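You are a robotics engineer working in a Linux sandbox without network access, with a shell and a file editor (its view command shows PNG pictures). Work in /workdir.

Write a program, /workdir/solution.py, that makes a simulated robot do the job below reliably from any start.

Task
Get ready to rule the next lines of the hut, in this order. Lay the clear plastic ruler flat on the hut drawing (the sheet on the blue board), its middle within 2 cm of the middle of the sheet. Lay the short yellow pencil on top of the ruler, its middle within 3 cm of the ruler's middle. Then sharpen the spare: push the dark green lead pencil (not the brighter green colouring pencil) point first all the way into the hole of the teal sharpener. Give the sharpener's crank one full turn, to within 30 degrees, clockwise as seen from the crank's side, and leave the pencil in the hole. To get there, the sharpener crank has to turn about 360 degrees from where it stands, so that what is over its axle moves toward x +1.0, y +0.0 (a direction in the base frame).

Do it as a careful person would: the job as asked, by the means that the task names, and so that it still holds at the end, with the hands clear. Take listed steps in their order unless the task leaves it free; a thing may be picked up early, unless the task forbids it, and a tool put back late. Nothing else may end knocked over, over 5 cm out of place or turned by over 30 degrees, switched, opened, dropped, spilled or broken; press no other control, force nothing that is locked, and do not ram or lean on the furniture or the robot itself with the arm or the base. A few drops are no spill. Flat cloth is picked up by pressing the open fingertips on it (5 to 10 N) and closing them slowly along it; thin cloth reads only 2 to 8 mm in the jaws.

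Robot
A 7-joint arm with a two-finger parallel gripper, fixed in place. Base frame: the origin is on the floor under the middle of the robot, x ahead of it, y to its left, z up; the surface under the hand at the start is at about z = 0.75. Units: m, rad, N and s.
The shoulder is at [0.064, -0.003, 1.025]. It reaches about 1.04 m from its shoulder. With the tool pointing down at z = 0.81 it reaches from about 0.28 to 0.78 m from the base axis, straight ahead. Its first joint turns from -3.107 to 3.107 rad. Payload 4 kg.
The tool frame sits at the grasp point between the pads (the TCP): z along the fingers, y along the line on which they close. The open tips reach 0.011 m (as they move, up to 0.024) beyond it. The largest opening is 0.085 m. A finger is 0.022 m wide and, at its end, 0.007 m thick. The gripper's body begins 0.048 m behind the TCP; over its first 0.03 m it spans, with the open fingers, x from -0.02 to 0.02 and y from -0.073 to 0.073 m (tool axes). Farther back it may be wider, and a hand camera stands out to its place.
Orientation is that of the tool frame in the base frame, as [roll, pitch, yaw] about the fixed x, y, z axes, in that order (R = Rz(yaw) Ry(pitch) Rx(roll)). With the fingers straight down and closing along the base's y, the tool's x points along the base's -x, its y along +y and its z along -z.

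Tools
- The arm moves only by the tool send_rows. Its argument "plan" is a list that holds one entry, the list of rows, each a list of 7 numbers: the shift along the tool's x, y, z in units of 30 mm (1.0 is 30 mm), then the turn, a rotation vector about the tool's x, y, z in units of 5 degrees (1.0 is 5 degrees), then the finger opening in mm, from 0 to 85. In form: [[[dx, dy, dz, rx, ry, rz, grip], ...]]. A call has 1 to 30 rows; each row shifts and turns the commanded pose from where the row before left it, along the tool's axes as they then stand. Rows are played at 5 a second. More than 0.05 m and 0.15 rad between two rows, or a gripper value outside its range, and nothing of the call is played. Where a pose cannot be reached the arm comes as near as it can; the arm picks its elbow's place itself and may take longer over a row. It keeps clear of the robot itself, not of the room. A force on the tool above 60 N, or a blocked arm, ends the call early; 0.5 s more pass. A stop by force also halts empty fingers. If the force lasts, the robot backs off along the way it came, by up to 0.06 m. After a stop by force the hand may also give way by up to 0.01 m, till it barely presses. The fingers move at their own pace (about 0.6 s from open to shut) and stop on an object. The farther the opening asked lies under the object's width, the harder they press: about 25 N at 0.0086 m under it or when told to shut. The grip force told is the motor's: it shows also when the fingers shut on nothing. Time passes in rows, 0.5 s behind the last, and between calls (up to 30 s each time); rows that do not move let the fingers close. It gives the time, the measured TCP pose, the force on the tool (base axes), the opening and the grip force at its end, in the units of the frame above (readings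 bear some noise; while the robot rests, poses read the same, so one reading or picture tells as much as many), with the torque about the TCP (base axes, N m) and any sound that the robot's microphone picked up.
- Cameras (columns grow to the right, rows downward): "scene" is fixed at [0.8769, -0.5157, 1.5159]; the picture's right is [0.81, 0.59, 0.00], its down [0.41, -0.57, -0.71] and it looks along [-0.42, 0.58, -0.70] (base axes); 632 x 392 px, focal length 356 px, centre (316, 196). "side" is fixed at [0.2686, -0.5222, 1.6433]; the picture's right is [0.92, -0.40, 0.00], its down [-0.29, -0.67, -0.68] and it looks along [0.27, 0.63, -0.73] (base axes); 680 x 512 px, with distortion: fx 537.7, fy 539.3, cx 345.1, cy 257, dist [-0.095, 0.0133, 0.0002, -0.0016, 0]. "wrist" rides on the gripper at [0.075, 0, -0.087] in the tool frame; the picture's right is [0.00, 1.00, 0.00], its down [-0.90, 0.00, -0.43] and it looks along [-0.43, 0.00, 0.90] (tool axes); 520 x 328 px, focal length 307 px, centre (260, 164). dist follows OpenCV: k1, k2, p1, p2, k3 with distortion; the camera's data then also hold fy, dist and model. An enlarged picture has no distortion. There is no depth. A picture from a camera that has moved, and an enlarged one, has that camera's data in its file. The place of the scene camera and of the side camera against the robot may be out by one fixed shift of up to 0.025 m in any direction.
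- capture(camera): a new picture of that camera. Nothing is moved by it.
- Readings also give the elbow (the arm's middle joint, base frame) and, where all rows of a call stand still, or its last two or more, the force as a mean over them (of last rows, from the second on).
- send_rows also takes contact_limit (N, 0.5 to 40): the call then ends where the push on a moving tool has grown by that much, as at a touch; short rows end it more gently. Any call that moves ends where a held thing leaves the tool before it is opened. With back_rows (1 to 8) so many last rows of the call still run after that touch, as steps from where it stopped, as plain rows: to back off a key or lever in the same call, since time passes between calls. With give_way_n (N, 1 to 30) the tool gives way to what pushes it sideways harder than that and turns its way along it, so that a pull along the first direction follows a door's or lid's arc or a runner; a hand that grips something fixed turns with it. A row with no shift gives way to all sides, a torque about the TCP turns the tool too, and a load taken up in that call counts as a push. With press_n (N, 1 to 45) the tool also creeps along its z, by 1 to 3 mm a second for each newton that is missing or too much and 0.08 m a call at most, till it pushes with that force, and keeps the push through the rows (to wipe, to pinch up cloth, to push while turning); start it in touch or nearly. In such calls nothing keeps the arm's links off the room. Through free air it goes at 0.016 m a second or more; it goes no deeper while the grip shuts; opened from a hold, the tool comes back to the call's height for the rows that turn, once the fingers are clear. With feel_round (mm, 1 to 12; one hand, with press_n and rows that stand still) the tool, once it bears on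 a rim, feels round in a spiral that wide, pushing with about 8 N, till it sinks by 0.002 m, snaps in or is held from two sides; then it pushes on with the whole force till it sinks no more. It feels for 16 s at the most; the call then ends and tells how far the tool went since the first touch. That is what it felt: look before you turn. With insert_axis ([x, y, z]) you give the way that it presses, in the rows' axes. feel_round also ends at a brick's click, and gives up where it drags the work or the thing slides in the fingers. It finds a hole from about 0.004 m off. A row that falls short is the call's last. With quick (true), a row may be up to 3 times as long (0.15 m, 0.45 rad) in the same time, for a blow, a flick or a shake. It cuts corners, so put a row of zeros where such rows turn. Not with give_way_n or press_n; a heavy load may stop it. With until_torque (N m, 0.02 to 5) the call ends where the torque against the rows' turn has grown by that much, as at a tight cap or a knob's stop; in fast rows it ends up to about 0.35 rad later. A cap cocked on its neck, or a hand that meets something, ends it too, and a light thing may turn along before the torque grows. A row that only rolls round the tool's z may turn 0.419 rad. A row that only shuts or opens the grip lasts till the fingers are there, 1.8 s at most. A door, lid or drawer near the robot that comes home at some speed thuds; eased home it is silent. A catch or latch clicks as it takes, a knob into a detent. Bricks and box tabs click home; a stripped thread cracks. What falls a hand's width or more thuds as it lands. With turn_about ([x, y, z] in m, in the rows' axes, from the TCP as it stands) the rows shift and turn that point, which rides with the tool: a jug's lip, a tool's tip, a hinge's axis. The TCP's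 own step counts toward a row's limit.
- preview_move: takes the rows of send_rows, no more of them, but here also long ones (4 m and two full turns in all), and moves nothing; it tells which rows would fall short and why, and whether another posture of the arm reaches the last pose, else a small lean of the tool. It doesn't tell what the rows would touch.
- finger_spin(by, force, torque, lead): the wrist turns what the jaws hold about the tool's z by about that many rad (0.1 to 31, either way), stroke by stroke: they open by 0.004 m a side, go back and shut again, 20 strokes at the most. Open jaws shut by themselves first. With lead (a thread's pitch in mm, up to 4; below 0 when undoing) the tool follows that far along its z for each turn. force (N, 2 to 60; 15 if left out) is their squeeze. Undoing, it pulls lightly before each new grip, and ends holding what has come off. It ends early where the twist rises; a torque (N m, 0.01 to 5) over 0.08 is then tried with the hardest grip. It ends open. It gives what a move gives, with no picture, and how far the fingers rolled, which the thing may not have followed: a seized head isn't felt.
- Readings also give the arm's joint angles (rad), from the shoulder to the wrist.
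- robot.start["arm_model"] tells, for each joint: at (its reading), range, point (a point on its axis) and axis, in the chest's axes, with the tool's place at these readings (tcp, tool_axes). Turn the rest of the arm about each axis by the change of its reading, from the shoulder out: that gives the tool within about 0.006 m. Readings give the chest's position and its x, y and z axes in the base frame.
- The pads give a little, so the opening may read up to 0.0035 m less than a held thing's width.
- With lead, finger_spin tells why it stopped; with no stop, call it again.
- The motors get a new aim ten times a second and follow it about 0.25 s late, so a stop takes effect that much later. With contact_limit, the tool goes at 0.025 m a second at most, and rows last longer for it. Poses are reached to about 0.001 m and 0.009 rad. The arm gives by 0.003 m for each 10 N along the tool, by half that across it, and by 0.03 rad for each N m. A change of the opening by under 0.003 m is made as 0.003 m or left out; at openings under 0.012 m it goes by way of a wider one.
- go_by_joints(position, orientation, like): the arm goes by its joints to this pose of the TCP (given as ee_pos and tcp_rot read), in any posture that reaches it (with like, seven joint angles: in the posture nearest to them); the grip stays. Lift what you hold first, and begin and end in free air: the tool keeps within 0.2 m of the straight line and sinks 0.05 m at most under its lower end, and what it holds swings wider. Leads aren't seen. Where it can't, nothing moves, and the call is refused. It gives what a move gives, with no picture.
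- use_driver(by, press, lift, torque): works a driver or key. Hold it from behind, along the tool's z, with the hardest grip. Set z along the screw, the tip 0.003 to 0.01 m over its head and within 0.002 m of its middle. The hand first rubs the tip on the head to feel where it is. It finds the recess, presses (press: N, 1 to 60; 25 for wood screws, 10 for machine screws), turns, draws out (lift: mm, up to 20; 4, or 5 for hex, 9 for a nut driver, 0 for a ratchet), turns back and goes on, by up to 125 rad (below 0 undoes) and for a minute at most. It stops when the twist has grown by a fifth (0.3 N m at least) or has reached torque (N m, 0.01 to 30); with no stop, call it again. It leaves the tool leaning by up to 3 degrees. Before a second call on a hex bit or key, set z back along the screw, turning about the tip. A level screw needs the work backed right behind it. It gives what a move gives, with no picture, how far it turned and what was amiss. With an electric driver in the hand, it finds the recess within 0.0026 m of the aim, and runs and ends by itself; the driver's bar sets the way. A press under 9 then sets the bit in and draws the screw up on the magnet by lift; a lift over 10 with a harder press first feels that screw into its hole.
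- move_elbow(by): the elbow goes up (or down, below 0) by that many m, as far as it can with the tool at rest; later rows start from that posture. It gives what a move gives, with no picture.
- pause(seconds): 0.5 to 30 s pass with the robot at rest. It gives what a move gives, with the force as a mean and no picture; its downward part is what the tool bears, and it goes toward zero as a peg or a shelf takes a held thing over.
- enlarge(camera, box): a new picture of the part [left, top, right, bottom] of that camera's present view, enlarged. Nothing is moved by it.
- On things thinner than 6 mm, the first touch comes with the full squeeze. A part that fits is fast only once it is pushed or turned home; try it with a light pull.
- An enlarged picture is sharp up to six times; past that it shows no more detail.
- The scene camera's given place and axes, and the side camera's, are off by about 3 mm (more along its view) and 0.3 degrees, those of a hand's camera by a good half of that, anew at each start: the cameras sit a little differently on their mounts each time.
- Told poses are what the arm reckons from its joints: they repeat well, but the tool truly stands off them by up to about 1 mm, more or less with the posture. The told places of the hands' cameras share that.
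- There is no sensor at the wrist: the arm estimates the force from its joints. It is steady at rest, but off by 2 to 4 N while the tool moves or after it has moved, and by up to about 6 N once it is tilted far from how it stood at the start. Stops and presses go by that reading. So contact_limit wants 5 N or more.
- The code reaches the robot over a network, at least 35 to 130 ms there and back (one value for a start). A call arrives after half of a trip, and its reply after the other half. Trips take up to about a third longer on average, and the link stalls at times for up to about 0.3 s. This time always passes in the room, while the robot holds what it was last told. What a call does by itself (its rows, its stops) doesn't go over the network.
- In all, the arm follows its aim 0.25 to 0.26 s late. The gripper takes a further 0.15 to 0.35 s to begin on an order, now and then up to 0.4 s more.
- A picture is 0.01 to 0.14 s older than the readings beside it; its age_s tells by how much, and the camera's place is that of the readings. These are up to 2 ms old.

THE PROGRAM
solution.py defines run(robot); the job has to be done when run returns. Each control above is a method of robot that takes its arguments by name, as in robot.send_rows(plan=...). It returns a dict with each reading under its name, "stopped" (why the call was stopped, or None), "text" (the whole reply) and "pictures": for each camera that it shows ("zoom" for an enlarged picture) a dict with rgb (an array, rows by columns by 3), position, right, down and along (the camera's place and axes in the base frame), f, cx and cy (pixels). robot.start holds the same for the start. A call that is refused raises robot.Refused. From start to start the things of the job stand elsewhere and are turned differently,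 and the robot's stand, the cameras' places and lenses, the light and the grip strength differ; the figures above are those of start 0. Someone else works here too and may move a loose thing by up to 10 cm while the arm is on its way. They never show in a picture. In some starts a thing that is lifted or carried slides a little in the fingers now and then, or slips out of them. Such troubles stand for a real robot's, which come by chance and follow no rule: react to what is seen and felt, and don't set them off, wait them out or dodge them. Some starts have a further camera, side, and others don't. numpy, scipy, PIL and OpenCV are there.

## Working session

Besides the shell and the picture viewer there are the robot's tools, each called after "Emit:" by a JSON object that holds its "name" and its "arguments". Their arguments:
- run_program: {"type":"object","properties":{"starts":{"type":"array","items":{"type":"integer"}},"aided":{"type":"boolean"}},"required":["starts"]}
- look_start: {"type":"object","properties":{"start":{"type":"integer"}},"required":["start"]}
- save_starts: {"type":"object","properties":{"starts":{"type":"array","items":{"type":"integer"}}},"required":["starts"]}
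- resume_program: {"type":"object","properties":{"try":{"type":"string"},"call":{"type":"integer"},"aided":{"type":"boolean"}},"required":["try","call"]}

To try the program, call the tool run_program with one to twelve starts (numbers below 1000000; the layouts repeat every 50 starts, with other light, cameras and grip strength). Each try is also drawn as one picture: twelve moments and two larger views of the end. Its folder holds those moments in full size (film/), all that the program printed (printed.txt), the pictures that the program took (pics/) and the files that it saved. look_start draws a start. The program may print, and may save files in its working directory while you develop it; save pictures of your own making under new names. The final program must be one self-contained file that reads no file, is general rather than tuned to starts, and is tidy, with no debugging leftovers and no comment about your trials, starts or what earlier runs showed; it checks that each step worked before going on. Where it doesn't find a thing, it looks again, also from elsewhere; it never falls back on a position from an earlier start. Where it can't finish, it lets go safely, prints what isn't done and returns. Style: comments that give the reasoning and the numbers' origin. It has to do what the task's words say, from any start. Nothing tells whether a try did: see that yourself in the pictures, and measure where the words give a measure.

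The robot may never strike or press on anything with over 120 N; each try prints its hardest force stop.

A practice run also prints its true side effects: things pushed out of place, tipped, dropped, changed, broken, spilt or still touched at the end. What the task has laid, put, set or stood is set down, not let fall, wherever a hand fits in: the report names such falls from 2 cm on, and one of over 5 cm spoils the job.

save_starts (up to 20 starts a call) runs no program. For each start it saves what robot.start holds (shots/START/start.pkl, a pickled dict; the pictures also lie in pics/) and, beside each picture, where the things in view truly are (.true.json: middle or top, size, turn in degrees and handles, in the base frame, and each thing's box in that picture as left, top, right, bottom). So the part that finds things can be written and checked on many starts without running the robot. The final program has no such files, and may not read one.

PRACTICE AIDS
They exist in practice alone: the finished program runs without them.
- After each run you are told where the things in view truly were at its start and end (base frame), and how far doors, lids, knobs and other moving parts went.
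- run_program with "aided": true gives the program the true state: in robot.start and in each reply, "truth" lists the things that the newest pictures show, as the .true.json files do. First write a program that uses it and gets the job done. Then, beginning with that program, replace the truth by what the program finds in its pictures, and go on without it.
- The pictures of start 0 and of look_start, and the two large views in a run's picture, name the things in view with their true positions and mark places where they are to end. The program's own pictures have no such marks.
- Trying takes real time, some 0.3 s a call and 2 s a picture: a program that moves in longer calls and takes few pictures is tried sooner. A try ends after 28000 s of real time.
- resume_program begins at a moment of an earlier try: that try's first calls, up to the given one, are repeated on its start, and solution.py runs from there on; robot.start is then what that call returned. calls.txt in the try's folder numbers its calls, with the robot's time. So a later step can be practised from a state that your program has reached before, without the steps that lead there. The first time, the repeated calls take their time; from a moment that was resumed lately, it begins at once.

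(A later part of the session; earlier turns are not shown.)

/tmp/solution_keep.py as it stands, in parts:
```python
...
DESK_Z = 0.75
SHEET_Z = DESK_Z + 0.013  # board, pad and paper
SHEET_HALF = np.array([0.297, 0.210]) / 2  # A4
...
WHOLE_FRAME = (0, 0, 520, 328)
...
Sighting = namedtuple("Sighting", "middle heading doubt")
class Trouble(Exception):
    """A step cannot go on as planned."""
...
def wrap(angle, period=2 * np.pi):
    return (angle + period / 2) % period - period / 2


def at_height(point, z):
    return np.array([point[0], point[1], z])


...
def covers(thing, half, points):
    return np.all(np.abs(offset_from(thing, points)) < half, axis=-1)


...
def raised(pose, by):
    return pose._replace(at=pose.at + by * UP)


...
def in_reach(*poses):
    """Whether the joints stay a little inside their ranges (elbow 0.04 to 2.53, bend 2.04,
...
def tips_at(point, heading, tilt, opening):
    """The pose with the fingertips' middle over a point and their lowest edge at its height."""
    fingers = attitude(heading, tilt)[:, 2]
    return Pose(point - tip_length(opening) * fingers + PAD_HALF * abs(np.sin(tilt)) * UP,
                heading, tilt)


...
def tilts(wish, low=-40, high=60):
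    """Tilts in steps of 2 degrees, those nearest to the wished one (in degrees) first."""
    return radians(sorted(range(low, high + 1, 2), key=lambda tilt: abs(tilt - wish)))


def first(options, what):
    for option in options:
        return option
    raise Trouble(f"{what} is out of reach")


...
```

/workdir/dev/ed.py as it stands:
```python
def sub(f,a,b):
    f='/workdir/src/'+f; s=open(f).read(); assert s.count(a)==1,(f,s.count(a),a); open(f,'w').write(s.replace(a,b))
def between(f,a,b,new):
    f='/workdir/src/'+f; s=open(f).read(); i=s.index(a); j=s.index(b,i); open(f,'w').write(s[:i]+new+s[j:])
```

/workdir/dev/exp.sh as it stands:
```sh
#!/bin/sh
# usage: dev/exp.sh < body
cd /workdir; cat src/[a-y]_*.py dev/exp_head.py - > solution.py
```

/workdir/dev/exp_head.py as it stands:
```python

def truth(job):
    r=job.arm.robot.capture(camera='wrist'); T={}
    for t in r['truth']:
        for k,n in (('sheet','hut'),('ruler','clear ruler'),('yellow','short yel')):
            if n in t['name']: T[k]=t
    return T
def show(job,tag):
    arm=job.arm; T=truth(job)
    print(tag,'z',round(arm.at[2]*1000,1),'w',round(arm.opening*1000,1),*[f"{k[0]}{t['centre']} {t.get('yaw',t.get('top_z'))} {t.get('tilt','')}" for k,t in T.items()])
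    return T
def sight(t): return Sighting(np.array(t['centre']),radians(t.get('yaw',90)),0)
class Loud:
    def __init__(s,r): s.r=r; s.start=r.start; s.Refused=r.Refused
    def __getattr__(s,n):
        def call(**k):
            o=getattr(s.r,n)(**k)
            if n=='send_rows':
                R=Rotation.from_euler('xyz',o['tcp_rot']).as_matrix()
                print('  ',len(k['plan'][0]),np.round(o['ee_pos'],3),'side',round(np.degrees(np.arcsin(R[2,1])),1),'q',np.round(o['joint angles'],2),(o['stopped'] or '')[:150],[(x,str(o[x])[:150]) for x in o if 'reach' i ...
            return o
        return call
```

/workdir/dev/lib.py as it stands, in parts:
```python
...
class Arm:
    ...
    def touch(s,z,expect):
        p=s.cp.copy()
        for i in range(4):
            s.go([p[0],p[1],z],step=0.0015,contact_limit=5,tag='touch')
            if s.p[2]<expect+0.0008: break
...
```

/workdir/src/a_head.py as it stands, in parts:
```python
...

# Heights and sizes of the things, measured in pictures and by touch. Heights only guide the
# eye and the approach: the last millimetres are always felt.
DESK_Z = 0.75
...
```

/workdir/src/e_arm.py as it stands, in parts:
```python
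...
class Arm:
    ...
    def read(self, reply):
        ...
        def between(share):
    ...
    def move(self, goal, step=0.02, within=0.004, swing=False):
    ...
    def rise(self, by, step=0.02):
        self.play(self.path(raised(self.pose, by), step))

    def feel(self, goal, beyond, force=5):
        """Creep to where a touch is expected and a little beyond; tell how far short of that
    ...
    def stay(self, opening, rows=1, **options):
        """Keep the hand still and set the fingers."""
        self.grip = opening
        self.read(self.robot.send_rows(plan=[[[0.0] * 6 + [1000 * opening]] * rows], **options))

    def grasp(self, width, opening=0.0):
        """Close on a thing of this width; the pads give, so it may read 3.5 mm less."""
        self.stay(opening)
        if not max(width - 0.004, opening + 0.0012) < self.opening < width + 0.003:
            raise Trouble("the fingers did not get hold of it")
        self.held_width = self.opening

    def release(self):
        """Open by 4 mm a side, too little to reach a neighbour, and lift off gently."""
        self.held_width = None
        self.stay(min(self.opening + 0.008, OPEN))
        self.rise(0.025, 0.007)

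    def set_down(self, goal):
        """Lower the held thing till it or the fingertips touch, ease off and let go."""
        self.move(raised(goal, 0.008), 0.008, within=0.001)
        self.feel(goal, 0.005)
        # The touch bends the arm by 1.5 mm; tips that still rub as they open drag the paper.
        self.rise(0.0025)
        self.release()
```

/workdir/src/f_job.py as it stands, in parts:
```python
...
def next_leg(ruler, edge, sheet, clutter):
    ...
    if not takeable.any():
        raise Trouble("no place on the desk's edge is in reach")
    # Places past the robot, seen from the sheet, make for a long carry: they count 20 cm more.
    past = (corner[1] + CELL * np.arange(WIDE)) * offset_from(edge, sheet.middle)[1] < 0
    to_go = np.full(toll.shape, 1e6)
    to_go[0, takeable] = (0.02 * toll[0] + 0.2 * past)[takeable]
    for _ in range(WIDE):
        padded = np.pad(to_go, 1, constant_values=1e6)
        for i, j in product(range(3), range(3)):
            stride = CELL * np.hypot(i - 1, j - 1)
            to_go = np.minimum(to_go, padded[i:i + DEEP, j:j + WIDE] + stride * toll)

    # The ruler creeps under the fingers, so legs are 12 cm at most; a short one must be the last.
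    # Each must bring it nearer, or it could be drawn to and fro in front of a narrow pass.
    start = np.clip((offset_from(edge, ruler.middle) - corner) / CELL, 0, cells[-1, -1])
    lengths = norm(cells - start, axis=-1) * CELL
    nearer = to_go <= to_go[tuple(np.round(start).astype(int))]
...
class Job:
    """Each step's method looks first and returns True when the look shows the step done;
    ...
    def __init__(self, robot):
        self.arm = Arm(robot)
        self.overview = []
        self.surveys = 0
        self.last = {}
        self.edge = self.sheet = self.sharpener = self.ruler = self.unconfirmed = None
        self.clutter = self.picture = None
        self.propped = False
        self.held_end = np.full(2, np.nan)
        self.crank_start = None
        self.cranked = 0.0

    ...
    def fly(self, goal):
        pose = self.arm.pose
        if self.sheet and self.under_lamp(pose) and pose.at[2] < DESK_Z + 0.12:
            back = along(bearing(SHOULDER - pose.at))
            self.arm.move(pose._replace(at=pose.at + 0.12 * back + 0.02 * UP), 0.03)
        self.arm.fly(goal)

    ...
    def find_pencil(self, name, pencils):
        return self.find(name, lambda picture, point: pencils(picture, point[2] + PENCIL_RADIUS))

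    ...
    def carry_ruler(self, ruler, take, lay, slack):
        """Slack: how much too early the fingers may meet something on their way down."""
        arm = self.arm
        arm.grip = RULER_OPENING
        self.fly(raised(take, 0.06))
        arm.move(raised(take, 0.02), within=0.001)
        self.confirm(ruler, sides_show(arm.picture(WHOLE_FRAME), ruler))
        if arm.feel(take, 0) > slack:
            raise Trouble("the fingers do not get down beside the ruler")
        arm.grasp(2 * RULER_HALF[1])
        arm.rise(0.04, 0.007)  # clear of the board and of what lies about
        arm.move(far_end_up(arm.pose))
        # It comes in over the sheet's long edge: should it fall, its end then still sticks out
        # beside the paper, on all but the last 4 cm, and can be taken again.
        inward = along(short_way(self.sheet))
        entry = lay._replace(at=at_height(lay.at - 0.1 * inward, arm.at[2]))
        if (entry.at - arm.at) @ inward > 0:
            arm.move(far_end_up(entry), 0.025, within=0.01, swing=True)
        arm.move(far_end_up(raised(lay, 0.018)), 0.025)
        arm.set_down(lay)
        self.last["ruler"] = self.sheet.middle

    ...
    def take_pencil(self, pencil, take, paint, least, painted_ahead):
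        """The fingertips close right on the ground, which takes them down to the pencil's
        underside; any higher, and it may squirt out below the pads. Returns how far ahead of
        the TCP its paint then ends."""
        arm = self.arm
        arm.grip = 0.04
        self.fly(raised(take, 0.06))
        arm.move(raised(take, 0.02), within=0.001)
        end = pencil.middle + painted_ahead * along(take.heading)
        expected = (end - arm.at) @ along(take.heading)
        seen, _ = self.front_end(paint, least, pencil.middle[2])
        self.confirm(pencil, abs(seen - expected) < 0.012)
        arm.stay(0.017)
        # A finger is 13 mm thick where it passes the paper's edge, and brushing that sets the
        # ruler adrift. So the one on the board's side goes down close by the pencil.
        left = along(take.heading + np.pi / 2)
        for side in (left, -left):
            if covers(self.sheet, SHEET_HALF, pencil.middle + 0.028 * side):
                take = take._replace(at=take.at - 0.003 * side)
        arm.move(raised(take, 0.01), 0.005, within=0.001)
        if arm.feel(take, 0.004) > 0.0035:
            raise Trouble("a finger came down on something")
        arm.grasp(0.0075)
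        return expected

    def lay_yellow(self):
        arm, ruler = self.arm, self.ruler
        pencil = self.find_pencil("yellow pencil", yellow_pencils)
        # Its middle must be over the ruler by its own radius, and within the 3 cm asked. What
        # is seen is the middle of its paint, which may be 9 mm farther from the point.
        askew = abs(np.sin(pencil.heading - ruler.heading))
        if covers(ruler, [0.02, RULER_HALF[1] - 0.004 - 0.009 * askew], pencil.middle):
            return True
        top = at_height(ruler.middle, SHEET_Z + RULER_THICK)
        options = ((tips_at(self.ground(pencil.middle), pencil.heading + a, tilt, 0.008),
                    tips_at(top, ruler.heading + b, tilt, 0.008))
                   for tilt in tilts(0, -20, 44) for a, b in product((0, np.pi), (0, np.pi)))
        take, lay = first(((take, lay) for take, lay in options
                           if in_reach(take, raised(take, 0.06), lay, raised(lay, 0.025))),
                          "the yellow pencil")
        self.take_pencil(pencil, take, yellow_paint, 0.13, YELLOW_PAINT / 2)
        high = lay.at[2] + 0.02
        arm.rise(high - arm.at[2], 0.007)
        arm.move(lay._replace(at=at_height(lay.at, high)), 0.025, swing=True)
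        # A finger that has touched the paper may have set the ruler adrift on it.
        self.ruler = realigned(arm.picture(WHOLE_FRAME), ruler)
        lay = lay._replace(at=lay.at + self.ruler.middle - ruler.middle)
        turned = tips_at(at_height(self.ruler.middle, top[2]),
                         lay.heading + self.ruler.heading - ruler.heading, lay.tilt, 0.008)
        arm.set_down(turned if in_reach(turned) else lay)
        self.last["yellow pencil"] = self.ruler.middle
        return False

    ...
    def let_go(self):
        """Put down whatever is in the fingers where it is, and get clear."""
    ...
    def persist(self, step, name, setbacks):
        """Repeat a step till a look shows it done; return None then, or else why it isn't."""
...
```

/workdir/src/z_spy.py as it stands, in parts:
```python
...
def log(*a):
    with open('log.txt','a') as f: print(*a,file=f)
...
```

View /tmp/m.png

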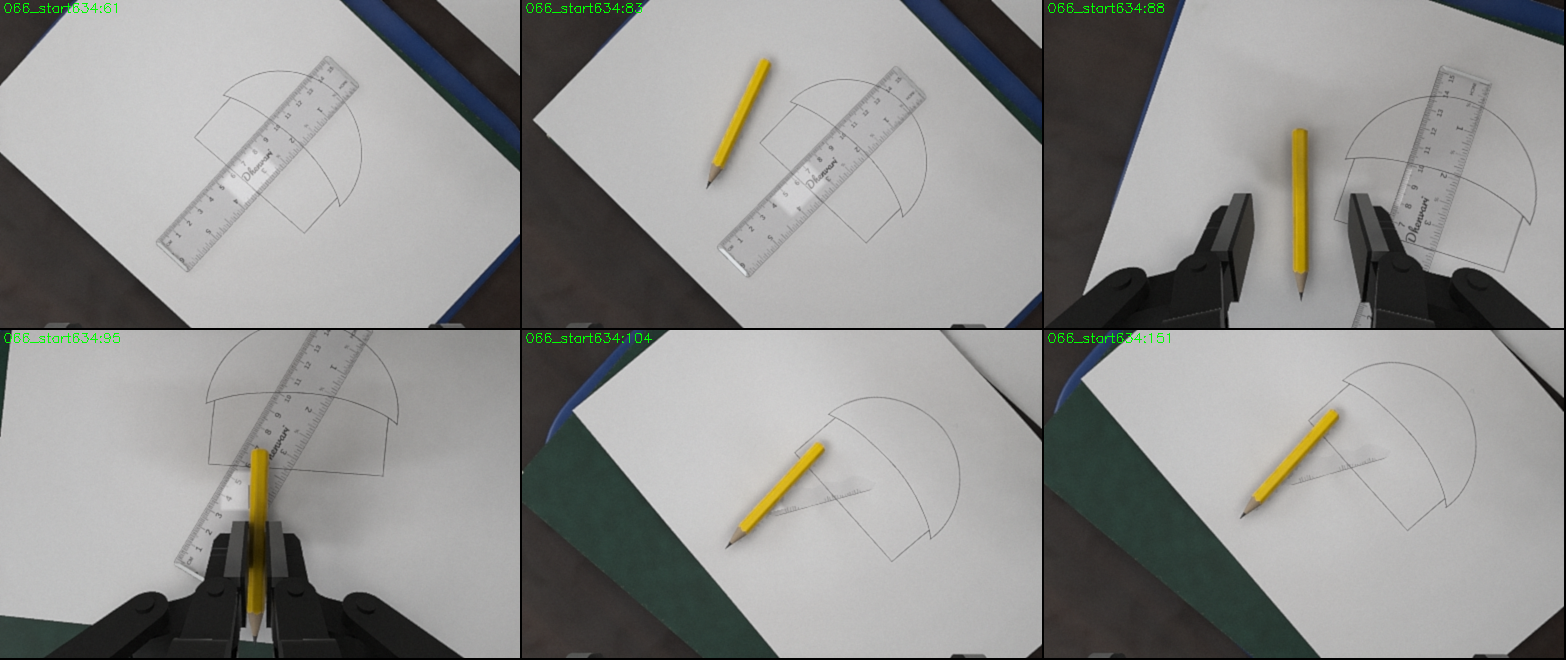

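```bash
cd /workdir && cat >> dev/exp_head.py <<'E'
def st(job,tag):
    arm=job.arm; r=arm.robot.enlarge(camera='wrist',box=list(WHOLE_FRAME)); o=f'{tag:8s} z{arm.at[2]*1000:.1f} w{arm.opening*1000:.1f}'
    for t in r['truth']:
        if 'hut' in t['name']: o+=f" sheet{np.round(np.array(t['centre'])*1000).astype(int)} top{t.get('top_z','')}"
        if 'clear ruler' in t['name']: o+=f" ruler{np.round(np.array(t['centre'])*1000).astype(int)} {t.get('yaw')} {t.get('tilt')}"
        if 'short yel' in t['name']: o+=f" yel{np.round(np.array(t['centre'])*1000).astype(int)} {t.get('yaw')} {t.get('tilt')}"
    print(o)
E
dev/exp.sh <<'E'
def run(robot):
    job=Job(robot); arm=job.arm; arm.grip=0.017
    st(job,'start')
    take=tips_at(np.array([0.6416,0.6099,SHEET_Z]),arm.pose.heading,arm.pose.tilt,0.008)
    print(take.at, np.degrees(take.tilt))
    arm.move(raised(take, 0.01), 0.005, within=0.001); st(job,'near')
    print(arm.feel(take,0.004)); st(job,'touch')
    arm.grasp(0.0075); st(job,'closed')
    arm.rise(0.007,0.007); st(job,'up7')
    arm.rise(0.013,0.007); st(job,'up20')
    arm.move(arm.pose._replace(at=arm.at+[0.01,-0.055,0])); st(job,'moved')
E
```

```text
(no output)
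```

Emit:
{"name": "resume_program", "arguments": {"try": "066_start634", "call": 89, "aided": true}}

```text
start 634: the program ran to its end; ended at 157 s after 15 calls; force stops 0; side effects: pencil is still touched; picture: runs/067_start634/film.png
truly, at the start (base frame, m): clear ruler middle [0.305, 0.256, 0.751], turned 0.0 degrees; green writing pad top [0.66, 0.548, 0.763], turned -90.0 degrees; short yellow pencil middle [0.458, 0.746, 0.754], turned -90.0 degrees; green soft lead pencil middle [0.437, 0.239, 0.754], turned 85.0 degrees; hole of the pencil sharpener top [0.65, -0.146, 0.824], turned -90.0 degrees; sharpener crank middle [0.65, -0.197, 0.8], turned to 0.0 degrees (shut 0.0, open 360.0); long set square middle [0.599, -0.016, 0.751], turned -86.0 degrees; shavings drawer middle [0.65, -0.136, 0.768], slid to 0.0 (shut 0.0, open 0.05); even-sided set square middle [0.683, 0.114, 0.751], turned -86.0 degrees; white eraser middle [0.58, 0.295, 0.756], turned -65.0 degrees
truly, at the end (base frame, m): clear ruler middle [0.659, 0.544, 0.764], turned 3.0 degrees; green writing pad top [0.66, 0.548, 0.763], turned -90.0 degrees; short yellow pencil middle [0.647, 0.552, 0.786], turned -161.0 degrees; green soft lead pencil middle [0.437, 0.239, 0.754], turned 85.0 degrees; hole of the pencil sharpener top [0.65, -0.146, 0.824], turned -90.0 degrees; sharpener crank middle [0.65, -0.197, 0.8], turned to 0.0 degrees (shut 0.0, open 360.0); drawing of the hut middle [0.656, 0.55, 0.763], its own corners [[0.76, 0.401, 0.763], [0.762, 0.698, 0.763], [0.552, 0.699, 0.763], [0.55, 0.402, 0.763]], 100% lying open; green writing pad middle [0.66, 0.548, 0.761], turned 93.0 degrees; blue lap board middle [0.668, 0.549, 0.755],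 turned 91.0 degrees; white eraser middle [0.58, 0.295, 0.756], turned -65.0 degrees; blank sheet of paper middle [0.915, 0.52, 0.75], its own corners [[0.806, 0.666, 0.75], [0.814, 0.369, 0.75], [1.024, 0.374, 0.75], [1.016, 0.671, 0.75]], 100% lying open; protractor middle [0.686, 0.247, 0.751], turned -98.0 degrees; dish of green paint middle [0.89, 0.765, 0.759], turned -90.0 degrees; dish of red paint middle [0.85, 0.825, 0.759], turned -90.0 degrees; art brush middle [0.605, 0.95, 0.755], turned -88.0 degrees; watercolour box middle [0.705, 0.935, 0.757], turned -90.0 degrees
truly, parts that move: sharpener crank turns from 0 (shut) to 360 (open) degrees: 0 at the start, 0 to 0 on the way, 0 at the end; shavings drawer slides from 0 (shut) to 50 (open) mm: 0 at the start, 0 to 0 on the way, 0 at the end; ink pad lid turns from 0 (shut) to 170 (open) degrees: 170 at the start, 170 to 170 on the way, 170 at the end; lamp shade turns from -50 (shut) to 50 (open) degrees: -0 at the start, -0 to -0 on the way, -0 at the end; watercolour box lid turns from 0 (shut) to 115 (open) degrees: 115 at the start, 115 to 115 on the way, 115 at the end
start    z809.3 w16.4 ruler[653 550 764] 0.0 0 yel[636 607 767] -161.0 60 sheet[656 550 763] top0.763
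[0.63167912 0.60651427 0.78939422] 25.898577459383983
near     z799.8 w16.4 ruler[653 550 764] 0.0 0 yel[636 607 767] -161.0 60 sheet[656 550 763] top0.763
0.0009090349010419612
touch    z790.3 w16.4 ruler[654 551 764] 0.0 0 yel[636 608 767] -160.0 60 sheet[656 551 763] top0.763
closed   z790.7 w7.9 ruler[658 543 764] 3.0 0 yel[637 607 767] -161.0 61 sheet[656 550 763] top0.763
up7      z797.0 w7.9 ruler[659 544 764] 3.0 0 yel[637 607 773] -161.0 61 sheet[656 550 763] top0.763
up20     z810.4 w7.9 ruler[659 544 764] 3.0 0 yel[637 607 786] -161.0 61 sheet[656 550 763] top0.763
moved    z809.8 w7.9 ruler[659 544 764] 3.0 0 yel[647 552 786] -161.0 61 sheet[656 550 763] top0.763
```

```bash
cd /workdir && cat > /tmp/body.py <<'E'
def run(robot):
    job=Job(robot); arm=job.arm; arm.grip=0.017
    take=tips_at(np.array([0.6416,0.6099,SHEET_Z]),arm.pose.heading,arm.pose.tilt,0.008)
    arm.move(raised(take, 0.01), 0.005, within=0.001)
    for g in (0.0015,0.002,0.0025,0.003,0.0035):
        p=raised(take,g)
        arm.move(raised(p,0.002),0.005,within=0.0005)
        arm.move(p,0.002,within=0.0003); z=arm.at[2]
        print('gap',g,'over touch',round((z-0.7903)*1000,1))
        arm.stay(0); st(job,'closed')
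        arm.rise(0.02,0.007); arm.move(arm.pose._replace(at=arm.at+[0,-0.03,0]));  st(job,'up')
        arm.move(raised(p,0.02)); arm.move(raised(p,0.003),0.005,within=0.001); arm.move(raised(p,0.001),0.005,within=0.001)
        arm.stay(0.017); arm.rise(0.005)
E
dev/exp.sh < /tmp/body.py
```

```text
(no output)
```

Emit:
{"name": "resume_program", "arguments": {"try": "066_start634", "call": 89, "aided": true}}

```text
start 634: the program ran to its end; ended at 230 s after 88 calls; force stops 0; side effects: none; picture: runs/068_start634/film.png
truly, at the start (base frame, m): clear ruler middle [0.305, 0.256, 0.751], turned 0.0 degrees; green writing pad top [0.66, 0.548, 0.763], turned -90.0 degrees; short yellow pencil middle [0.458, 0.746, 0.754], turned -90.0 degrees; green soft lead pencil middle [0.437, 0.239, 0.754], turned 85.0 degrees; hole of the pencil sharpener top [0.65, -0.146, 0.824], turned -90.0 degrees; sharpener crank middle [0.65, -0.197, 0.8], turned to 0.0 degrees (shut 0.0, open 360.0); long set square middle [0.599, -0.016, 0.751], turned -86.0 degrees; shavings drawer middle [0.65, -0.136, 0.768], slid to 0.0 (shut 0.0, open 0.05); even-sided set square middle [0.683, 0.114, 0.751], turned -86.0 degrees; white eraser middle [0.58, 0.295, 0.756], turned -65.0 degrees
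truly, at the end (base frame, m): clear ruler middle [0.654, 0.549, 0.764], turned 0.0 degrees; green writing pad top [0.66, 0.548, 0.763], turned -90.0 degrees; short yellow pencil middle [0.636, 0.606, 0.767], turned -167.0 degrees; green soft lead pencil middle [0.437, 0.239, 0.754], turned 85.0 degrees; hole of the pencil sharpener top [0.65, -0.146, 0.824], turned -90.0 degrees; sharpener crank middle [0.65, -0.197, 0.8], turned to 0.0 degrees (shut 0.0, open 360.0); drawing of the hut middle [0.656, 0.55, 0.763], its own corners [[0.76, 0.401, 0.763], [0.762, 0.698, 0.763], [0.552, 0.7, 0.763], [0.55, 0.403, 0.763]], 100% lying open; green writing pad middle [0.66, 0.548, 0.761], turned 93.0 degrees; blue lap board middle [0.668, 0.549, 0.755], turned 91.0 degrees; blank sheet of paper middle [0.915, 0.52, 0.75], its own corners [[0.806, 0.666, 0.75], [0.814, 0.369, 0.75], [1.024, 0.374, 0.75], [1.016, 0.671, 0.75]], 100% lying open; dish of green paint middle [0.89, 0.765, 0.759], turned -90.0 degrees; dish of red paint middle [0.85, 0.825, 0.759], turned -90.0 degrees; white eraser middle [0.58, 0.295, 0.756], turned -65.0 degrees; art brush middle [0.605, 0.95, 0.755], turned -88.0 degrees; watercolour box middle [0.705, 0.935, 0.757], turned -90.0 degrees; art brush middle [0.565, 0.95, 0.755], turned -91.0 degrees
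truly, parts that move: sharpener crank turns from 0 (shut) to 360 (open) degrees: 0 at the start, 0 to 0 on the way, 0 at the end; shavings drawer slides from 0 (shut) to 50 (open) mm: 0 at the start, 0 to 0 on the way, 0 at the end
gap 0.0015 over touch 0.6
closed   z790.7 w8.5 ruler[653 549 764] 0.0 0 yel[636 607 767] -159.0 61 sheet[655 551 763] top0.763
up       z811.2 w8.5 ruler[653 549 764] 0.0 0 yel[635 576 787] -159.0 61 sheet[655 551 763] top0.763
gap 0.002 over touch 0.7
closed   z791.0 w7.9 ruler[653 549 764] 0.0 0 yel[636 607 767] -160.0 60 sheet[655 551 763] top0.763
up       z811.6 w7.9 ruler[653 550 764] 0.0 0 yel[635 577 787] -160.0 60 sheet[655 551 763] top0.763
gap 0.0025 over touch 1.5
closed   z792.1 w7.2 ruler[653 549 764] 0.0 0 yel[636 608 767] -161.0 36 sheet[655 551 763] top0.763
up       z813.2 w7.2 ruler[653 549 764] 0.0 0 yel[636 577 788] -161.0 36 sheet[655 551 763] top0.763
gap 0.003 over touch 2.3
closed   z792.7 w7.2 ruler[653 549 764] 0.0 0 yel[637 608 767] -162.0 35 sheet[655 551 763] top0.763
up       z812.6 w7.2 ruler[653 549 764] 0.0 0 yel[637 578 787] -162.0 35 sheet[655 551 763] top0.763
gap 0.0035 over touch 3.3
closed   z796.2 w0.0 ruler[653 549 764] 0.0 0 yel[637 607 766] -167.0 60 sheet[655 550 763] top0.763
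up       z812.5 w0.0 ruler[653 549 764] 0.0 0 yel[637 606 767] -167.0 60 sheet[655 550 763] top0.763
```

```bash
cd /workdir && cat > dev/feel.py <<'E'
import glob,re,sys,numpy as np
R=[]
for r in sorted(glob.glob('runs/0[3-9]*')):
    try: L=open(r+'/log.txt').read().split('\n')
    except: continue
    ph='';k=0;d={'run':r[5:]};onp=False
    for i,l in enumerate(L):
        if l.startswith('* '):
            ph=l[2:];k=0
            if ph=='take_pencil': ph='take_'+last
        m=re.match(r'= find (\w+) (?:pencil )?\[(.*?)\]',l)
        if m: last=m[1]; onp=float(m[2].split()[2])>0.76
        m=re.match(r'= feel (.*)',l)
        if m:
            k+=1; key={('carry_ruler',2):'rlay',('take_yellow',1):'ypaper' if onp else 'ytake',('take_yellow',2):'ylay',('take_green',1):'gtake'}.get((ph,k))
            if key: d.setdefault(key,[]).append(float(m[1]))
    R.append(d)
for k in ('rlay','ytake','ypaper','ylay','gtake'):
    v=np.array([d[k][-1] for d in R if k in d]); print(k,len(v),np.percentile(v,[0,5,25,50,75,95,100]).round(1))
for a,b in (('rlay','ylay'),('ytake','ylay'),('rlay','ytake')):
    v=np.array([[d[a][-1],d[b][0]] for d in R if a in d and b in d]); v=v[(abs(v)<3).all(1)]; print(a,b,np.corrcoef(v.T)[0,1].round(2),np.percentile(v[:,1]-v[:,0],[0,5,50,95,100]).round(1))
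for d in R:
    if 'ypaper' in d: print(d)
E
python dev/feel.py
```

```text
rlay 83 [-4.9  0.6  1.   1.2  1.6  2.1  2.7]
ytake 80 [-0.6 -0.5  0.1  0.2  0.4  1.1  1.6]
ypaper 3 [0.9 1.  1.2 1.6 1.6 1.6 1.6]
ylay 77 [-1.3 -1.1 -0.3 -0.1  0.2  1.2  1.7]
gtake 80 [-0.2 -0.1  0.1  0.2  0.4  0.7  1.4]
rlay ylay 0.83 [-2.1 -1.9 -1.4 -0.8  0.1]
ytake ylay 0.81 [-1.1 -0.8 -0.3  0.5  1.1]
rlay ytake 0.84 [-2.  -1.5 -1.  -0.7 -0.4]
{'run': '038_start301', 'rlay': [2.6], 'ytake': [1.2, 1.1], 'ypaper': [1.6], 'ylay': [1.6], 'gtake': [0.6]}
{'run': '061_start501', 'rlay': [1.9], 'ytake': [1.2], 'ypaper': [1.6], 'gtake': [0.8, 0.8]}
{'run': '066_start634', 'rlay': [1.6], 'ytake': [0.3], 'ypaper': [0.9], 'ylay': [0.3], 'gtake': [0.4]}
```

```bash
cd /workdir && cat > dev/drift.py <<'E'
import glob,re,sys,numpy as np
for r in sys.argv[1:]:
    try: L=open(r+'/log.txt').read().split('\n')
    except: continue
    ru=[];sh=[];re_=[]
    for l in L:
        m=re.match(r'= find (ruler|sheet) \[(.*?)\] (\S+)',l)
        if m:
            v=np.array([float(x) for x in m[2].split()]+[float(m[3])])
            if m[1]=='ruler' and v[2]>0.76: ru.append(v)
            if m[1]=='sheet': sh.append(v)
        m=re.match(r'= realigned (\S+) \[(.*?)\] (\S+)',l)
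        if m: re_.append(l[12:44])
    if len(ru)>=2: print(r[5:],'laid',((ru[-2]-sh[0])[:2]*1000).round(0),'drift',((ru[-1]-ru[-2])[:2]*1000).round(0),round(ru[-1][3]-ru[-2][3]),'sheet',((sh[-1]-sh[0])[:2]*1000).round(0),re_[-1:])
E
python dev/drift.py runs/056* runs/058* runs/061* runs/066*
```

```text
056_start153415 laid [1. 1.] drift [-1. -1.] -1 sheet [1. 1.] ['2.95 [0. 0.] 0.0 err [-1.6 -2.1]']
056_start301 laid [ 1. -1.] drift [-4. -6.] -21 sheet [-2. -5.] ['2.92 [-1.4 -3.8] -20.0 err [-3.1']
056_start323 laid [-1.  1.] drift [-0.  0.] 2 sheet [-2. -0.] ['3.54 [-0.  -0.5] 0.0 err [-0.5  ']
056_start328 laid [ 1. -0.] drift [-1. -2.] 0 sheet [ 0. -2.] ['2.44 [0.  0.5] 0.0 err [2. 1.] -']
056_start344 laid [1. 1.] drift [-2.  1.] 0 sheet [-3.  4.] ['2.81 [-0.  1.] 0.0 err [ 0.3 -0.']
056_start903945 laid [-1.  1.] drift [ 7. -2.] 0 sheet [4. 1.] ['3.82 [-0.  -2.5] 0.0 err [4.4 3.']
058_start401 laid [ 0. -2.] drift [-0. -1.] 0 sheet [ 0. -1.] ['2.96 [0.  0.5] -2.0']
058_start435 laid [0. 2.] drift [-0.  0.] 0 sheet [-1. -1.] ['2.77 [-0.   0.5] 0.0']
058_start445 laid [2. 0.] drift [-1. -1.] 0 sheet [-0. -2.] ['3.29 [-0. -1.] 0.0']
058_start451 laid [ 1. -0.] drift [-1. -1.] 0 sheet [-1.  2.] ['3.14 [0. 0.] 0.0']
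058_start495 laid [2. 0.] drift [-2.  2.] 0 sheet [-0.  1.] ['3.56 [ 0.  -1.5] 0.0']
058_start545 laid [1. 2.] drift [-1.  0.] -1 sheet [2. 0.] ['3.49 [ 0.  -0.5] 0.0']
058_start551 laid [-0.  1.] drift [-3.  2.] 0 sheet [-2. -0.] ['2.94 [-0.  1.] 0.0']
058_start595 laid [-1. -2.] drift [-2.  1.] 0 sheet [-3. -4.] ['3.23 [ 0.  -1.5] 0.0']
061_start485 laid [-1. -2.] drift [-1.  0.] 0 sheet [-0. -0.] ['3.77 [-0.  -0.5] 0.0']
061_start501 laid [ 0. -0.] drift [-2. -1.] -2 sheet [ 0. -1.] ['3.17 [-0.1 -3. ] -2.0']
066_start602 laid [-1.  3.] drift [-2. -4.] 0 sheet [ 2. -2.] ['3.37 [ 0.  -0.5] 2.0']
066_start607 laid [-1. -2.] drift [-1.  5.] 0 sheet [2. 2.] ['3.3 [ 0.1 -2. ] 2.0']
066_start613 laid [1. 1.] drift [-1. -1.] 0 sheet [2. 1.] ['3.71 [ 0.  -0.5] 0.0']
066_start618 laid [-0. -3.] drift [-1.  2.] 0 sheet [ 2. -3.] ['2.81 [0. 0.] -2.0']
066_start621 laid [0. 0.] drift [0. 0.] 0 sheet [-0. -1.] ['3.0 [-0.  1.] 0.0']
066_start626 laid [ 1. -0.] drift [-1.  1.] 2 sheet [ 0. -1.] ['2.99 [-0.   0.5] 0.0']
066_start630 laid [0. 0.] drift [1. 1.] -1 sheet [0. 0.] ['3.17 [0.  0.5] -2.0']
066_start639 laid [2. 1.] drift [-0. -0.] 0 sheet [ 2. -1.] ['3.77 [0. 0.] 0.0']
066_start643 laid [ 0. -2.] drift [-2.  1.] 0 sheet [-2. -1.] ['2.6 [-0.  1.] 0.0']
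066_start647 laid [1. 1.] drift [-1. -5.] 0 sheet [-1. -2.] ['3.41 [-0. -1.] -2.0']
066_start649 laid [1. 0.] drift [-1.  3.] 0 sheet [-2.  2.] ['2.77 [0. 0.] 0.0']
```

```bash
cd /workdir && python - <<'E'
exec(open('dev/ed.py').read())
sub('f_job.py','''        if arm.feel(take, 0.004) > 0.0035:
            raise Trouble("a finger came down on something")
''','''        if covers(self.sheet, SHEET_HALF, pencil.middle):
            # Closing on the paper would ruck it up. So there the tips hover, by 2 mm against
            # their last touch of the desk, which still holds the pencil; a new try goes lower.
            early = arm.feel(raised(take, self.hover), 0)
            self.hover -= 0.0004
        else:
            early = arm.feel(take, 0.004)
            self.hover = min(early, 0.0015) + 0.002
        if early > 0.0035:
            raise Trouble("a finger came down on something")
''')
sub('f_job.py','''        self.held_end = np.full(2, np.nan)
''','''        self.hover = 0.002
        self.held_end = np.full(2, np.nan)
''')
E
cat > /tmp/body.py <<'E'
def run(robot):
    job=Job(robot); arm=job.arm; arm.grip=0.008
    job.edge=Sighting(np.array([0.2,0,DESK_Z]),0,0); job.clutter=np.zeros((0,3))
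    arm.rise(0.02)
    r=arm.robot.capture(camera='scene'); T={}
    for t in r['truth']:
        for k,n in (('sheet','hut'),('ruler','clear ruler'),('yellow','short yel')):
            if n in t['name']: T[k]=t
    job.sheet=Sighting(at_height(SHEET,SHEET_Z),radians(90),0)
    job.ruler=Sighting(at_height(SHEET,SHEET_Z+0.001),0,0); job.hover=HOVER
    job.last['yellow pencil']=arm.at; job.let_go()
    g=arm.grasp
    def grasp(*a):
        try: g(*a)
        finally: st(job,'closed')
    arm.grasp=grasp
    rng=np.random.default_rng(1)
    for i in range(5):
        print(job.persist(job.lay_yellow,'yellow pencil',4)); st(job,'laid')
        # put it on the paper again, without touching the paper
        pencil=job.find_pencil('yellow pencil',yellow_pencils)
        take=first((p for t in tilts(0,-20,44) for a in (0,np.pi) for p in [tips_at(at_height(pencil.middle,SHEET_Z+0.002),pencil.heading+a,t,0.008)] if in_reach(p,raised(p,0.06)) and abs(wrap(p.heading))<1.6),'x')
        arm.grip=0.017; job.fly(raised(take,0.05)); arm.move(raised(take,0.01),within=0.001); arm.feel(raised(take,HOVER-0.0005),0); arm.stay(0); arm.rise(0.02)
        to=take._replace(at=take.at+[rng.uniform(-0.06,0),rng.choice([-1,1])*rng.uniform(0.04,0.09),0.003],heading=take.heading+rng.uniform(-0.3,0.8))
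        try: arm.move(raised(to,0.02)); arm.move(to,0.005,within=0.001)
        except Trouble: pass
        arm.release(); job.last['yellow pencil']=arm.at; job.hover=HOVER; st(job,'on paper')
E
sed 's/SHEET,/[0.6555,0.5505],/g; s/HOVER/0.0023/g' /tmp/body.py | dev/exp.sh
```

```text
(no output)
```

Emit:
{"name": "resume_program", "arguments": {"try": "066_start634", "call": 80, "aided": true}}

```text
start 634: the program ran to its end; ended at 396 s after 213 calls; force stops 0; side effects: none; picture: runs/069_start634/film.png
truly, at the start (base frame, m): clear ruler middle [0.305, 0.256, 0.751], turned 0.0 degrees; green writing pad top [0.66, 0.548, 0.763], turned -90.0 degrees; short yellow pencil middle [0.458, 0.746, 0.754], turned -90.0 degrees; green soft lead pencil middle [0.437, 0.239, 0.754], turned 85.0 degrees; hole of the pencil sharpener top [0.65, -0.146, 0.824], turned -90.0 degrees; sharpener crank middle [0.65, -0.197, 0.8], turned to 0.0 degrees (shut 0.0, open 360.0); long set square middle [0.599, -0.016, 0.751], turned -86.0 degrees; shavings drawer middle [0.65, -0.136, 0.768], slid to 0.0 (shut 0.0, open 0.05); even-sided set square middle [0.683, 0.114, 0.751], turned -86.0 degrees; white eraser middle [0.58, 0.295, 0.756], turned -65.0 degrees
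truly, at the end (base frame, m): clear ruler middle [0.655, 0.557, 0.764], turned 4.0 degrees; green writing pad top [0.66, 0.548, 0.763], turned -90.0 degrees; short yellow pencil middle [0.649, 0.557, 0.768], turned -175.0 degrees; green soft lead pencil middle [0.437, 0.239, 0.754], turned 85.0 degrees; hole of the pencil sharpener top [0.65, -0.146, 0.824], turned -90.0 degrees; sharpener crank middle [0.65, -0.197, 0.8], turned to 0.0 degrees (shut 0.0, open 360.0); drawing of the hut middle [0.647, 0.548, 0.764], its own corners [[0.753, 0.4, 0.763], [0.751, 0.697, 0.763], [0.541, 0.696, 0.763], [0.543, 0.399, 0.763]], 100% lying open; green writing pad middle [0.66, 0.548, 0.761], turned 93.0 degrees; blue lap board middle [0.668, 0.549, 0.755], turned 91.0 degrees; white eraser middle [0.58, 0.295, 0.756], turned -65.0 degrees; protractor middle [0.686, 0.247, 0.751], turned -98.0 degrees; blank sheet of paper middle [0.915, 0.52, 0.75], its own corners [[0.806, 0.666, 0.75], [0.814, 0.369, 0.75], [1.024, 0.374, 0.75], [1.016, 0.671, 0.75]], 100% lying open; dish of green paint middle [0.89, 0.765, 0.759], turned -90.0 degrees; even-sided set square middle [0.683, 0.114, 0.751], turned -86.0 degrees; red coloured pencil middle [0.785, 0.169, 0.758], turned 89.0 degrees; dish of red paint middle [0.85, 0.825, 0.759], turned -90.0 degrees
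truly, parts that move: sharpener crank turns from 0 (shut) to 360 (open) degrees: 0 at the start, 0 to 0 on the way, 0 at the end; shavings drawer slides from 0 (shut) to 50 (open) mm: 0 at the start, 0 to 0 on the way, 0 at the end; ink pad lid turns from 0 (shut) to 170 (open) degrees: 170 at the start, 170 to 170 on the way, 170 at the end; lamp shade turns from -50 (shut) to 50 (open) degrees: -0 at the start, -0 to -0 on the way, -0 at the end; watercolour box lid turns from 0 (shut) to 115 (open) degrees: 115 at the start, 115 to 115 on the way, 115 at the end
closed   z792.4 w7.2 ruler[653 551 764] 0.0 0 yel[636 609 767] -163.0 93 sheet[656 550 763] top0.763
None
laid     z949.6 w85.1 ruler[649 552 764] 1.0 0 yel[649 547 768] 180.0 120 sheet[647 549 763] top0.763
on paper z819.6 w16.4 ruler[649 552 764] 1.0 0 yel[619 597 767] -138.0 120 sheet[647 549 763] top0.763
closed   z793.0 w7.2 ruler[649 552 764] 1.0 0 yel[619 598 767] -139.0 140 sheet[647 550 763] top0.763
None
laid     z949.4 w85.1 ruler[650 554 765] 2.0 1 yel[648 552 769] -177.0 121 sheet[646 549 763] top0.767
on paper z820.2 w14.8 ruler[650 554 765] 2.0 3 yel[605 618 767] -143.0 120 sheet[646 549 763] top0.767
closed   z791.8 w7.9 ruler[650 553 765] 2.0 3 yel[605 619 767] -144.0 120 sheet[646 549 763] top0.767
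None
laid     z948.9 w84.8 ruler[651 556 764] 2.0 0 yel[649 552 768] -178.0 120 sheet[647 549 763] top0.767
on paper z819.5 w16.4 ruler[651 555 764] 3.0 0 yel[614 597 767] -148.0 120 sheet[647 549 763] top0.767
closed   z796.0 w0.0 ruler[651 555 764] 3.0 0 yel[612 601 766] -153.0 120 sheet[647 549 763] top0.767
closed   z792.7 w7.2 ruler[650 555 764] 3.0 0 yel[611 598 767] -149.0 18 sheet[647 549 763] top0.767
None
laid     z948.6 w85.1 ruler[652 556 764] 4.0 1 yel[649 556 768] -176.0 1 sheet[647 549 763] top0.767
on paper z819.3 w16.4 ruler[653 556 764] 4.0 2 yel[620 616 767] -143.0 0 sheet[647 549 763] top0.767
closed   z791.8 w7.2 ruler[652 556 764] 4.0 2 yel[620 617 767] -144.0 23 sheet[647 549 763] top0.767
None
laid     z948.9 w84.8 ruler[655 558 764] 4.0 0 yel[649 557 768] -176.0 0 sheet[647 549 763] top0.767
on paper z819.9 w7.9 ruler[655 557 764] 4.0 0 yel[649 557 768] -175.0 0 sheet[647 548 764] top0.768
```

```bash
cd /workdir && python - <<'E'
s=open('/tmp/body.py').read()
s=s.replace("    rng=np.random","""    def set_down(goal):
        arm.move(raised(goal, 0.008), 0.008, within=0.001); st(job,' above')
        SET
        arm.held_width=None; arm.stay(arm.opening+0.008); st(job,' opened'); arm.rise(0.025,0.007)
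    arm.set_down=set_down
    rng=np.random""").replace('range(5)','range(3)')
open('/tmp/body2.py','w').write(s)
E
sed "s/SHEET,/[0.6555,0.5505],/g; s/HOVER/0.0023/g; s/SET/print(arm.feel(goal,0.005)); st(job,' touch'); arm.rise(0.0025); st(job,' eased')/" /tmp/body2.py | dev/exp.sh
```

```text
(no output)
```

Emit:
{"name": "resume_program", "arguments": {"try": "066_start634", "call": 80, "aided": true}}

```text
start 634: the program ran to its end; ended at 310 s after 157 calls; force stops 0; side effects: none; picture: runs/070_start634/film.png
truly, at the start (base frame, m): clear ruler middle [0.305, 0.256, 0.751], turned 0.0 degrees; green writing pad top [0.66, 0.548, 0.763], turned -90.0 degrees; short yellow pencil middle [0.458, 0.746, 0.754], turned -90.0 degrees; green soft lead pencil middle [0.437, 0.239, 0.754], turned 85.0 degrees; hole of the pencil sharpener top [0.65, -0.146, 0.824], turned -90.0 degrees; sharpener crank middle [0.65, -0.197, 0.8], turned to 0.0 degrees (shut 0.0, open 360.0); long set square middle [0.599, -0.016, 0.751], turned -86.0 degrees; shavings drawer middle [0.65, -0.136, 0.768], slid to 0.0 (shut 0.0, open 0.05); even-sided set square middle [0.683, 0.114, 0.751], turned -86.0 degrees; white eraser middle [0.58, 0.295, 0.756], turned -65.0 degrees
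truly, at the end (base frame, m): clear ruler middle [0.658, 0.552, 0.764], turned 0.0 degrees; green writing pad top [0.661, 0.547, 0.763], turned -90.0 degrees; short yellow pencil middle [0.614, 0.596, 0.767], turned -150.0 degrees; green soft lead pencil middle [0.437, 0.239, 0.754], turned 85.0 degrees; hole of the pencil sharpener top [0.65, -0.146, 0.824], turned -90.0 degrees; sharpener crank middle [0.65, -0.197, 0.8], turned to 0.0 degrees (shut 0.0, open 360.0); drawing of the hut middle [0.657, 0.55, 0.763], its own corners [[0.761, 0.402, 0.763], [0.762, 0.699, 0.763], [0.552, 0.699, 0.763], [0.551, 0.402, 0.763]], 100% lying open; green writing pad middle [0.661, 0.547, 0.761], turned 93.0 degrees; blue lap board middle [0.668, 0.549, 0.755], turned 91.0 degrees; white eraser middle [0.58, 0.295, 0.756], turned -65.0 degrees; blank sheet of paper middle [0.915, 0.52, 0.75], its own corners [[0.806, 0.666, 0.75], [0.814, 0.369, 0.75], [1.024, 0.374, 0.75], [1.016, 0.671, 0.75]], 100% lying open; dish of green paint middle [0.89, 0.765, 0.759], turned -90.0 degrees; dish of red paint middle [0.85, 0.825, 0.759], turned -90.0 degrees; art brush middle [0.605, 0.95, 0.755], turned -88.0 degrees; art brush middle [0.565, 0.95, 0.755], turned -91.0 degrees; watercolour box middle [0.705, 0.935, 0.757], turned -90.0 degrees
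truly, parts that move: sharpener crank turns from 0 (shut) to 360 (open) degrees: 0 at the start, 0 to 0 on the way, 0 at the end; shavings drawer slides from 0 (shut) to 50 (open) mm: 0 at the start, 0 to 0 on the way, 0 at the end; lamp shade turns from -50 (shut) to 50 (open) degrees: -0 at the start, -0 to -0 on the way, -0 at the end; watercolour box lid turns from 0 (shut) to 115 (open) degrees: 115 at the start, 115 to 115 on the way, 115 at the end
closed   z796.2 w0.0 ruler[653 551 764] 0.0 0 yel[636 609 767] -158.0 60 sheet[656 550 763] top0.763
closed   z791.7 w8.5 ruler[654 550 764] 0.0 0 yel[636 610 768] -161.0 58 sheet[657 550 763] top0.763
 above   z799.9 w7.9 ruler[654 550 764] 0.0 0 yel[650 550 776] 177.0 58 sheet[657 550 763] top0.763
0.0007907220915069849
 touch   z792.2 w7.9 ruler[656 551 764] 0.0 0 yel[650 549 769] 178.0 58 sheet[657 550 763] top0.763
 eased   z794.8 w7.9 ruler[656 551 764] 0.0 0 yel[650 549 770] 178.0 58 sheet[657 550 763] top0.763
 opened  z794.8 w16.4 ruler[656 551 764] 0.0 0 yel[650 549 768] 178.0 60 sheet[657 550 763] top0.763
None
laid     z949.4 w85.1 ruler[656 551 764] 0.0 0 yel[650 549 768] 178.0 60 sheet[657 550 763] top0.763
on paper z820.3 w16.4 ruler[656 551 764] 0.0 0 yel[620 600 767] -139.0 60 sheet[657 550 763] top0.763
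closed   z795.9 w0.0 ruler[656 551 764] 0.0 0 yel[617 603 766] -142.0 60 sheet[657 550 763] top0.763
closed   z791.6 w7.2 ruler[656 551 764] 0.0 0 yel[616 603 768] -141.0 31 sheet[657 550 763] top0.763
 above   z799.0 w7.2 ruler[656 551 764] 0.0 0 yel[648 550 775] 180.0 31 sheet[657 550 763] top0.763
0.0011891596218852195
 touch   z792.6 w7.2 ruler[658 551 764] 0.0 0 yel[648 549 769] 179.0 30 sheet[657 550 763] top0.763
 eased   z794.1 w7.2 ruler[658 551 764] 0.0 0 yel[648 549 770] 179.0 30 sheet[657 550 763] top0.763
 opened  z795.5 w14.8 ruler[658 551 764] 0.0 0 yel[648 552 768] 180.0 0 sheet[657 550 763] top0.763
None
laid     z949.4 w85.1 ruler[658 551 764] 0.0 0 yel[648 552 768] 180.0 0 sheet[657 550 763] top0.763
on paper z820.7 w14.8 ruler[658 551 764] 0.0 0 yel[605 617 767] -145.0 35 sheet[657 550 763] top0.763
closed   z792.1 w7.2 ruler[658 551 764] 0.0 0 yel[604 618 767] -147.0 38 sheet[657 550 763] top0.763
 above   z799.8 w7.2 ruler[658 551 764] 0.0 0 yel[650 549 775] 179.0 37 sheet[657 550 763] top0.763
0.001793189715621199
 touch   z793.2 w7.2 ruler[658 552 764] 1.0 0 yel[650 549 769] 179.0 35 sheet[657 550 763] top0.763
 eased   z794.9 w7.2 ruler[658 552 764] 1.0 0 yel[650 549 771] 179.0 35 sheet[657 550 763] top0.763
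 opened  z795.2 w14.8 ruler[658 552 764] 1.0 0 yel[650 552 768] 180.0 60 sheet[657 550 763] top0.763
None
laid     z948.5 w85.1 ruler[658 552 764] 1.0 0 yel[650 552 768] 180.0 60 sheet[657 550 763] top0.763
on paper z819.3 w14.8 ruler[658 552 764] 0.0 0 yel[614 596 767] -150.0 91 sheet[657 550 763] top0.763
```

```bash
cd /workdir && python - <<'E'
exec(open('dev/ed.py').read())
between('e_arm.py','''        """Lower the held thing till it''','''        self.release()
''','''        """Lower the held thing to a goal, or till it touches, and let go."""
        self.move(raised(goal, 0.008), 0.008, within=0.001)
        if self.feel(goal, 0) > 0.001:
            # A touch bends the arm by 1.5 mm; tips that still rub as they open drag the paper.
            self.rise(0.0025)
''')
between('f_job.py','''        if covers(self.sheet, SHEET_HALF, pencil.middle):
            # Closing''','''        if early > 0.0035:''','''        if covers(self.sheet, SHEET_HALF, pencil.middle):
            early = arm.feel(raised(take, self.hover), 0)
            self.hover -= 0.0003  # should the pencil squirt out, the next try goes lower
        else:
            early = arm.feel(take, 0.004)
            self.hover = min(early, 0.0015) + 0.0015
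''')
sub('f_job.py','''        self.hover = 0.002
''','''        # Pressing or closing on the loose paper rucks it up and sets the ruler adrift. So over
        # it the fingertips stop short by this much, which each touch of the desk sets anew.
        self.hover = 0.002
''')
sub('f_job.py','''        """The fingertips close right on the ground, which takes them down to the pencil's
        underside; any higher, and it may squirt out below the pads. Returns how far ahead of
        the TCP its paint then ends."""''','''        """The fingertips go down to the pencil's underside; 2 mm higher, and it squirts out
        below the pads. Returns how far ahead of the TCP its paint then ends."""''')
sub('f_job.py','''        arm.set_down(lay)
        self.last["ruler"]''','''        arm.set_down(raised(lay, 0.0025))  # the tips, under the ruler, just clear the paper
        self.last["ruler"]''')
sub('f_job.py','''        arm.set_down(turned if in_reach(turned) else lay)''','''        arm.set_down(raised(turned if in_reach(turned) else lay, self.hover))''')
sub('a_head.py','''# Heights and sizes of the things, measured in pictures and by touch. Heights only guide the
# eye and the approach: the last millimetres are always felt.''','''# Heights and sizes of the things, measured in pictures and by touch. The last millimetres of
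# every approach are crept, and a touch ends them.''')
E
sed -n '/def set_down/,$p' src/e_arm.py; sed "s/SHEET,/[0.6555,0.5505],/g; s/job.hover=HOVER/job.hover=0.0018/g; s/HOVER/0.0018/g;" /tmp/body.py | dev/exp.sh
```

```text
    def set_down(self, goal):
        """Lower the held thing to a goal, or till it touches, and let go."""
        self.move(raised(goal, 0.008), 0.008, within=0.001)
        if self.feel(goal, 0) > 0.001:
            # A touch bends the arm by 1.5 mm; tips that still rub as they open drag the paper.
            self.rise(0.0025)
        self.release()
```

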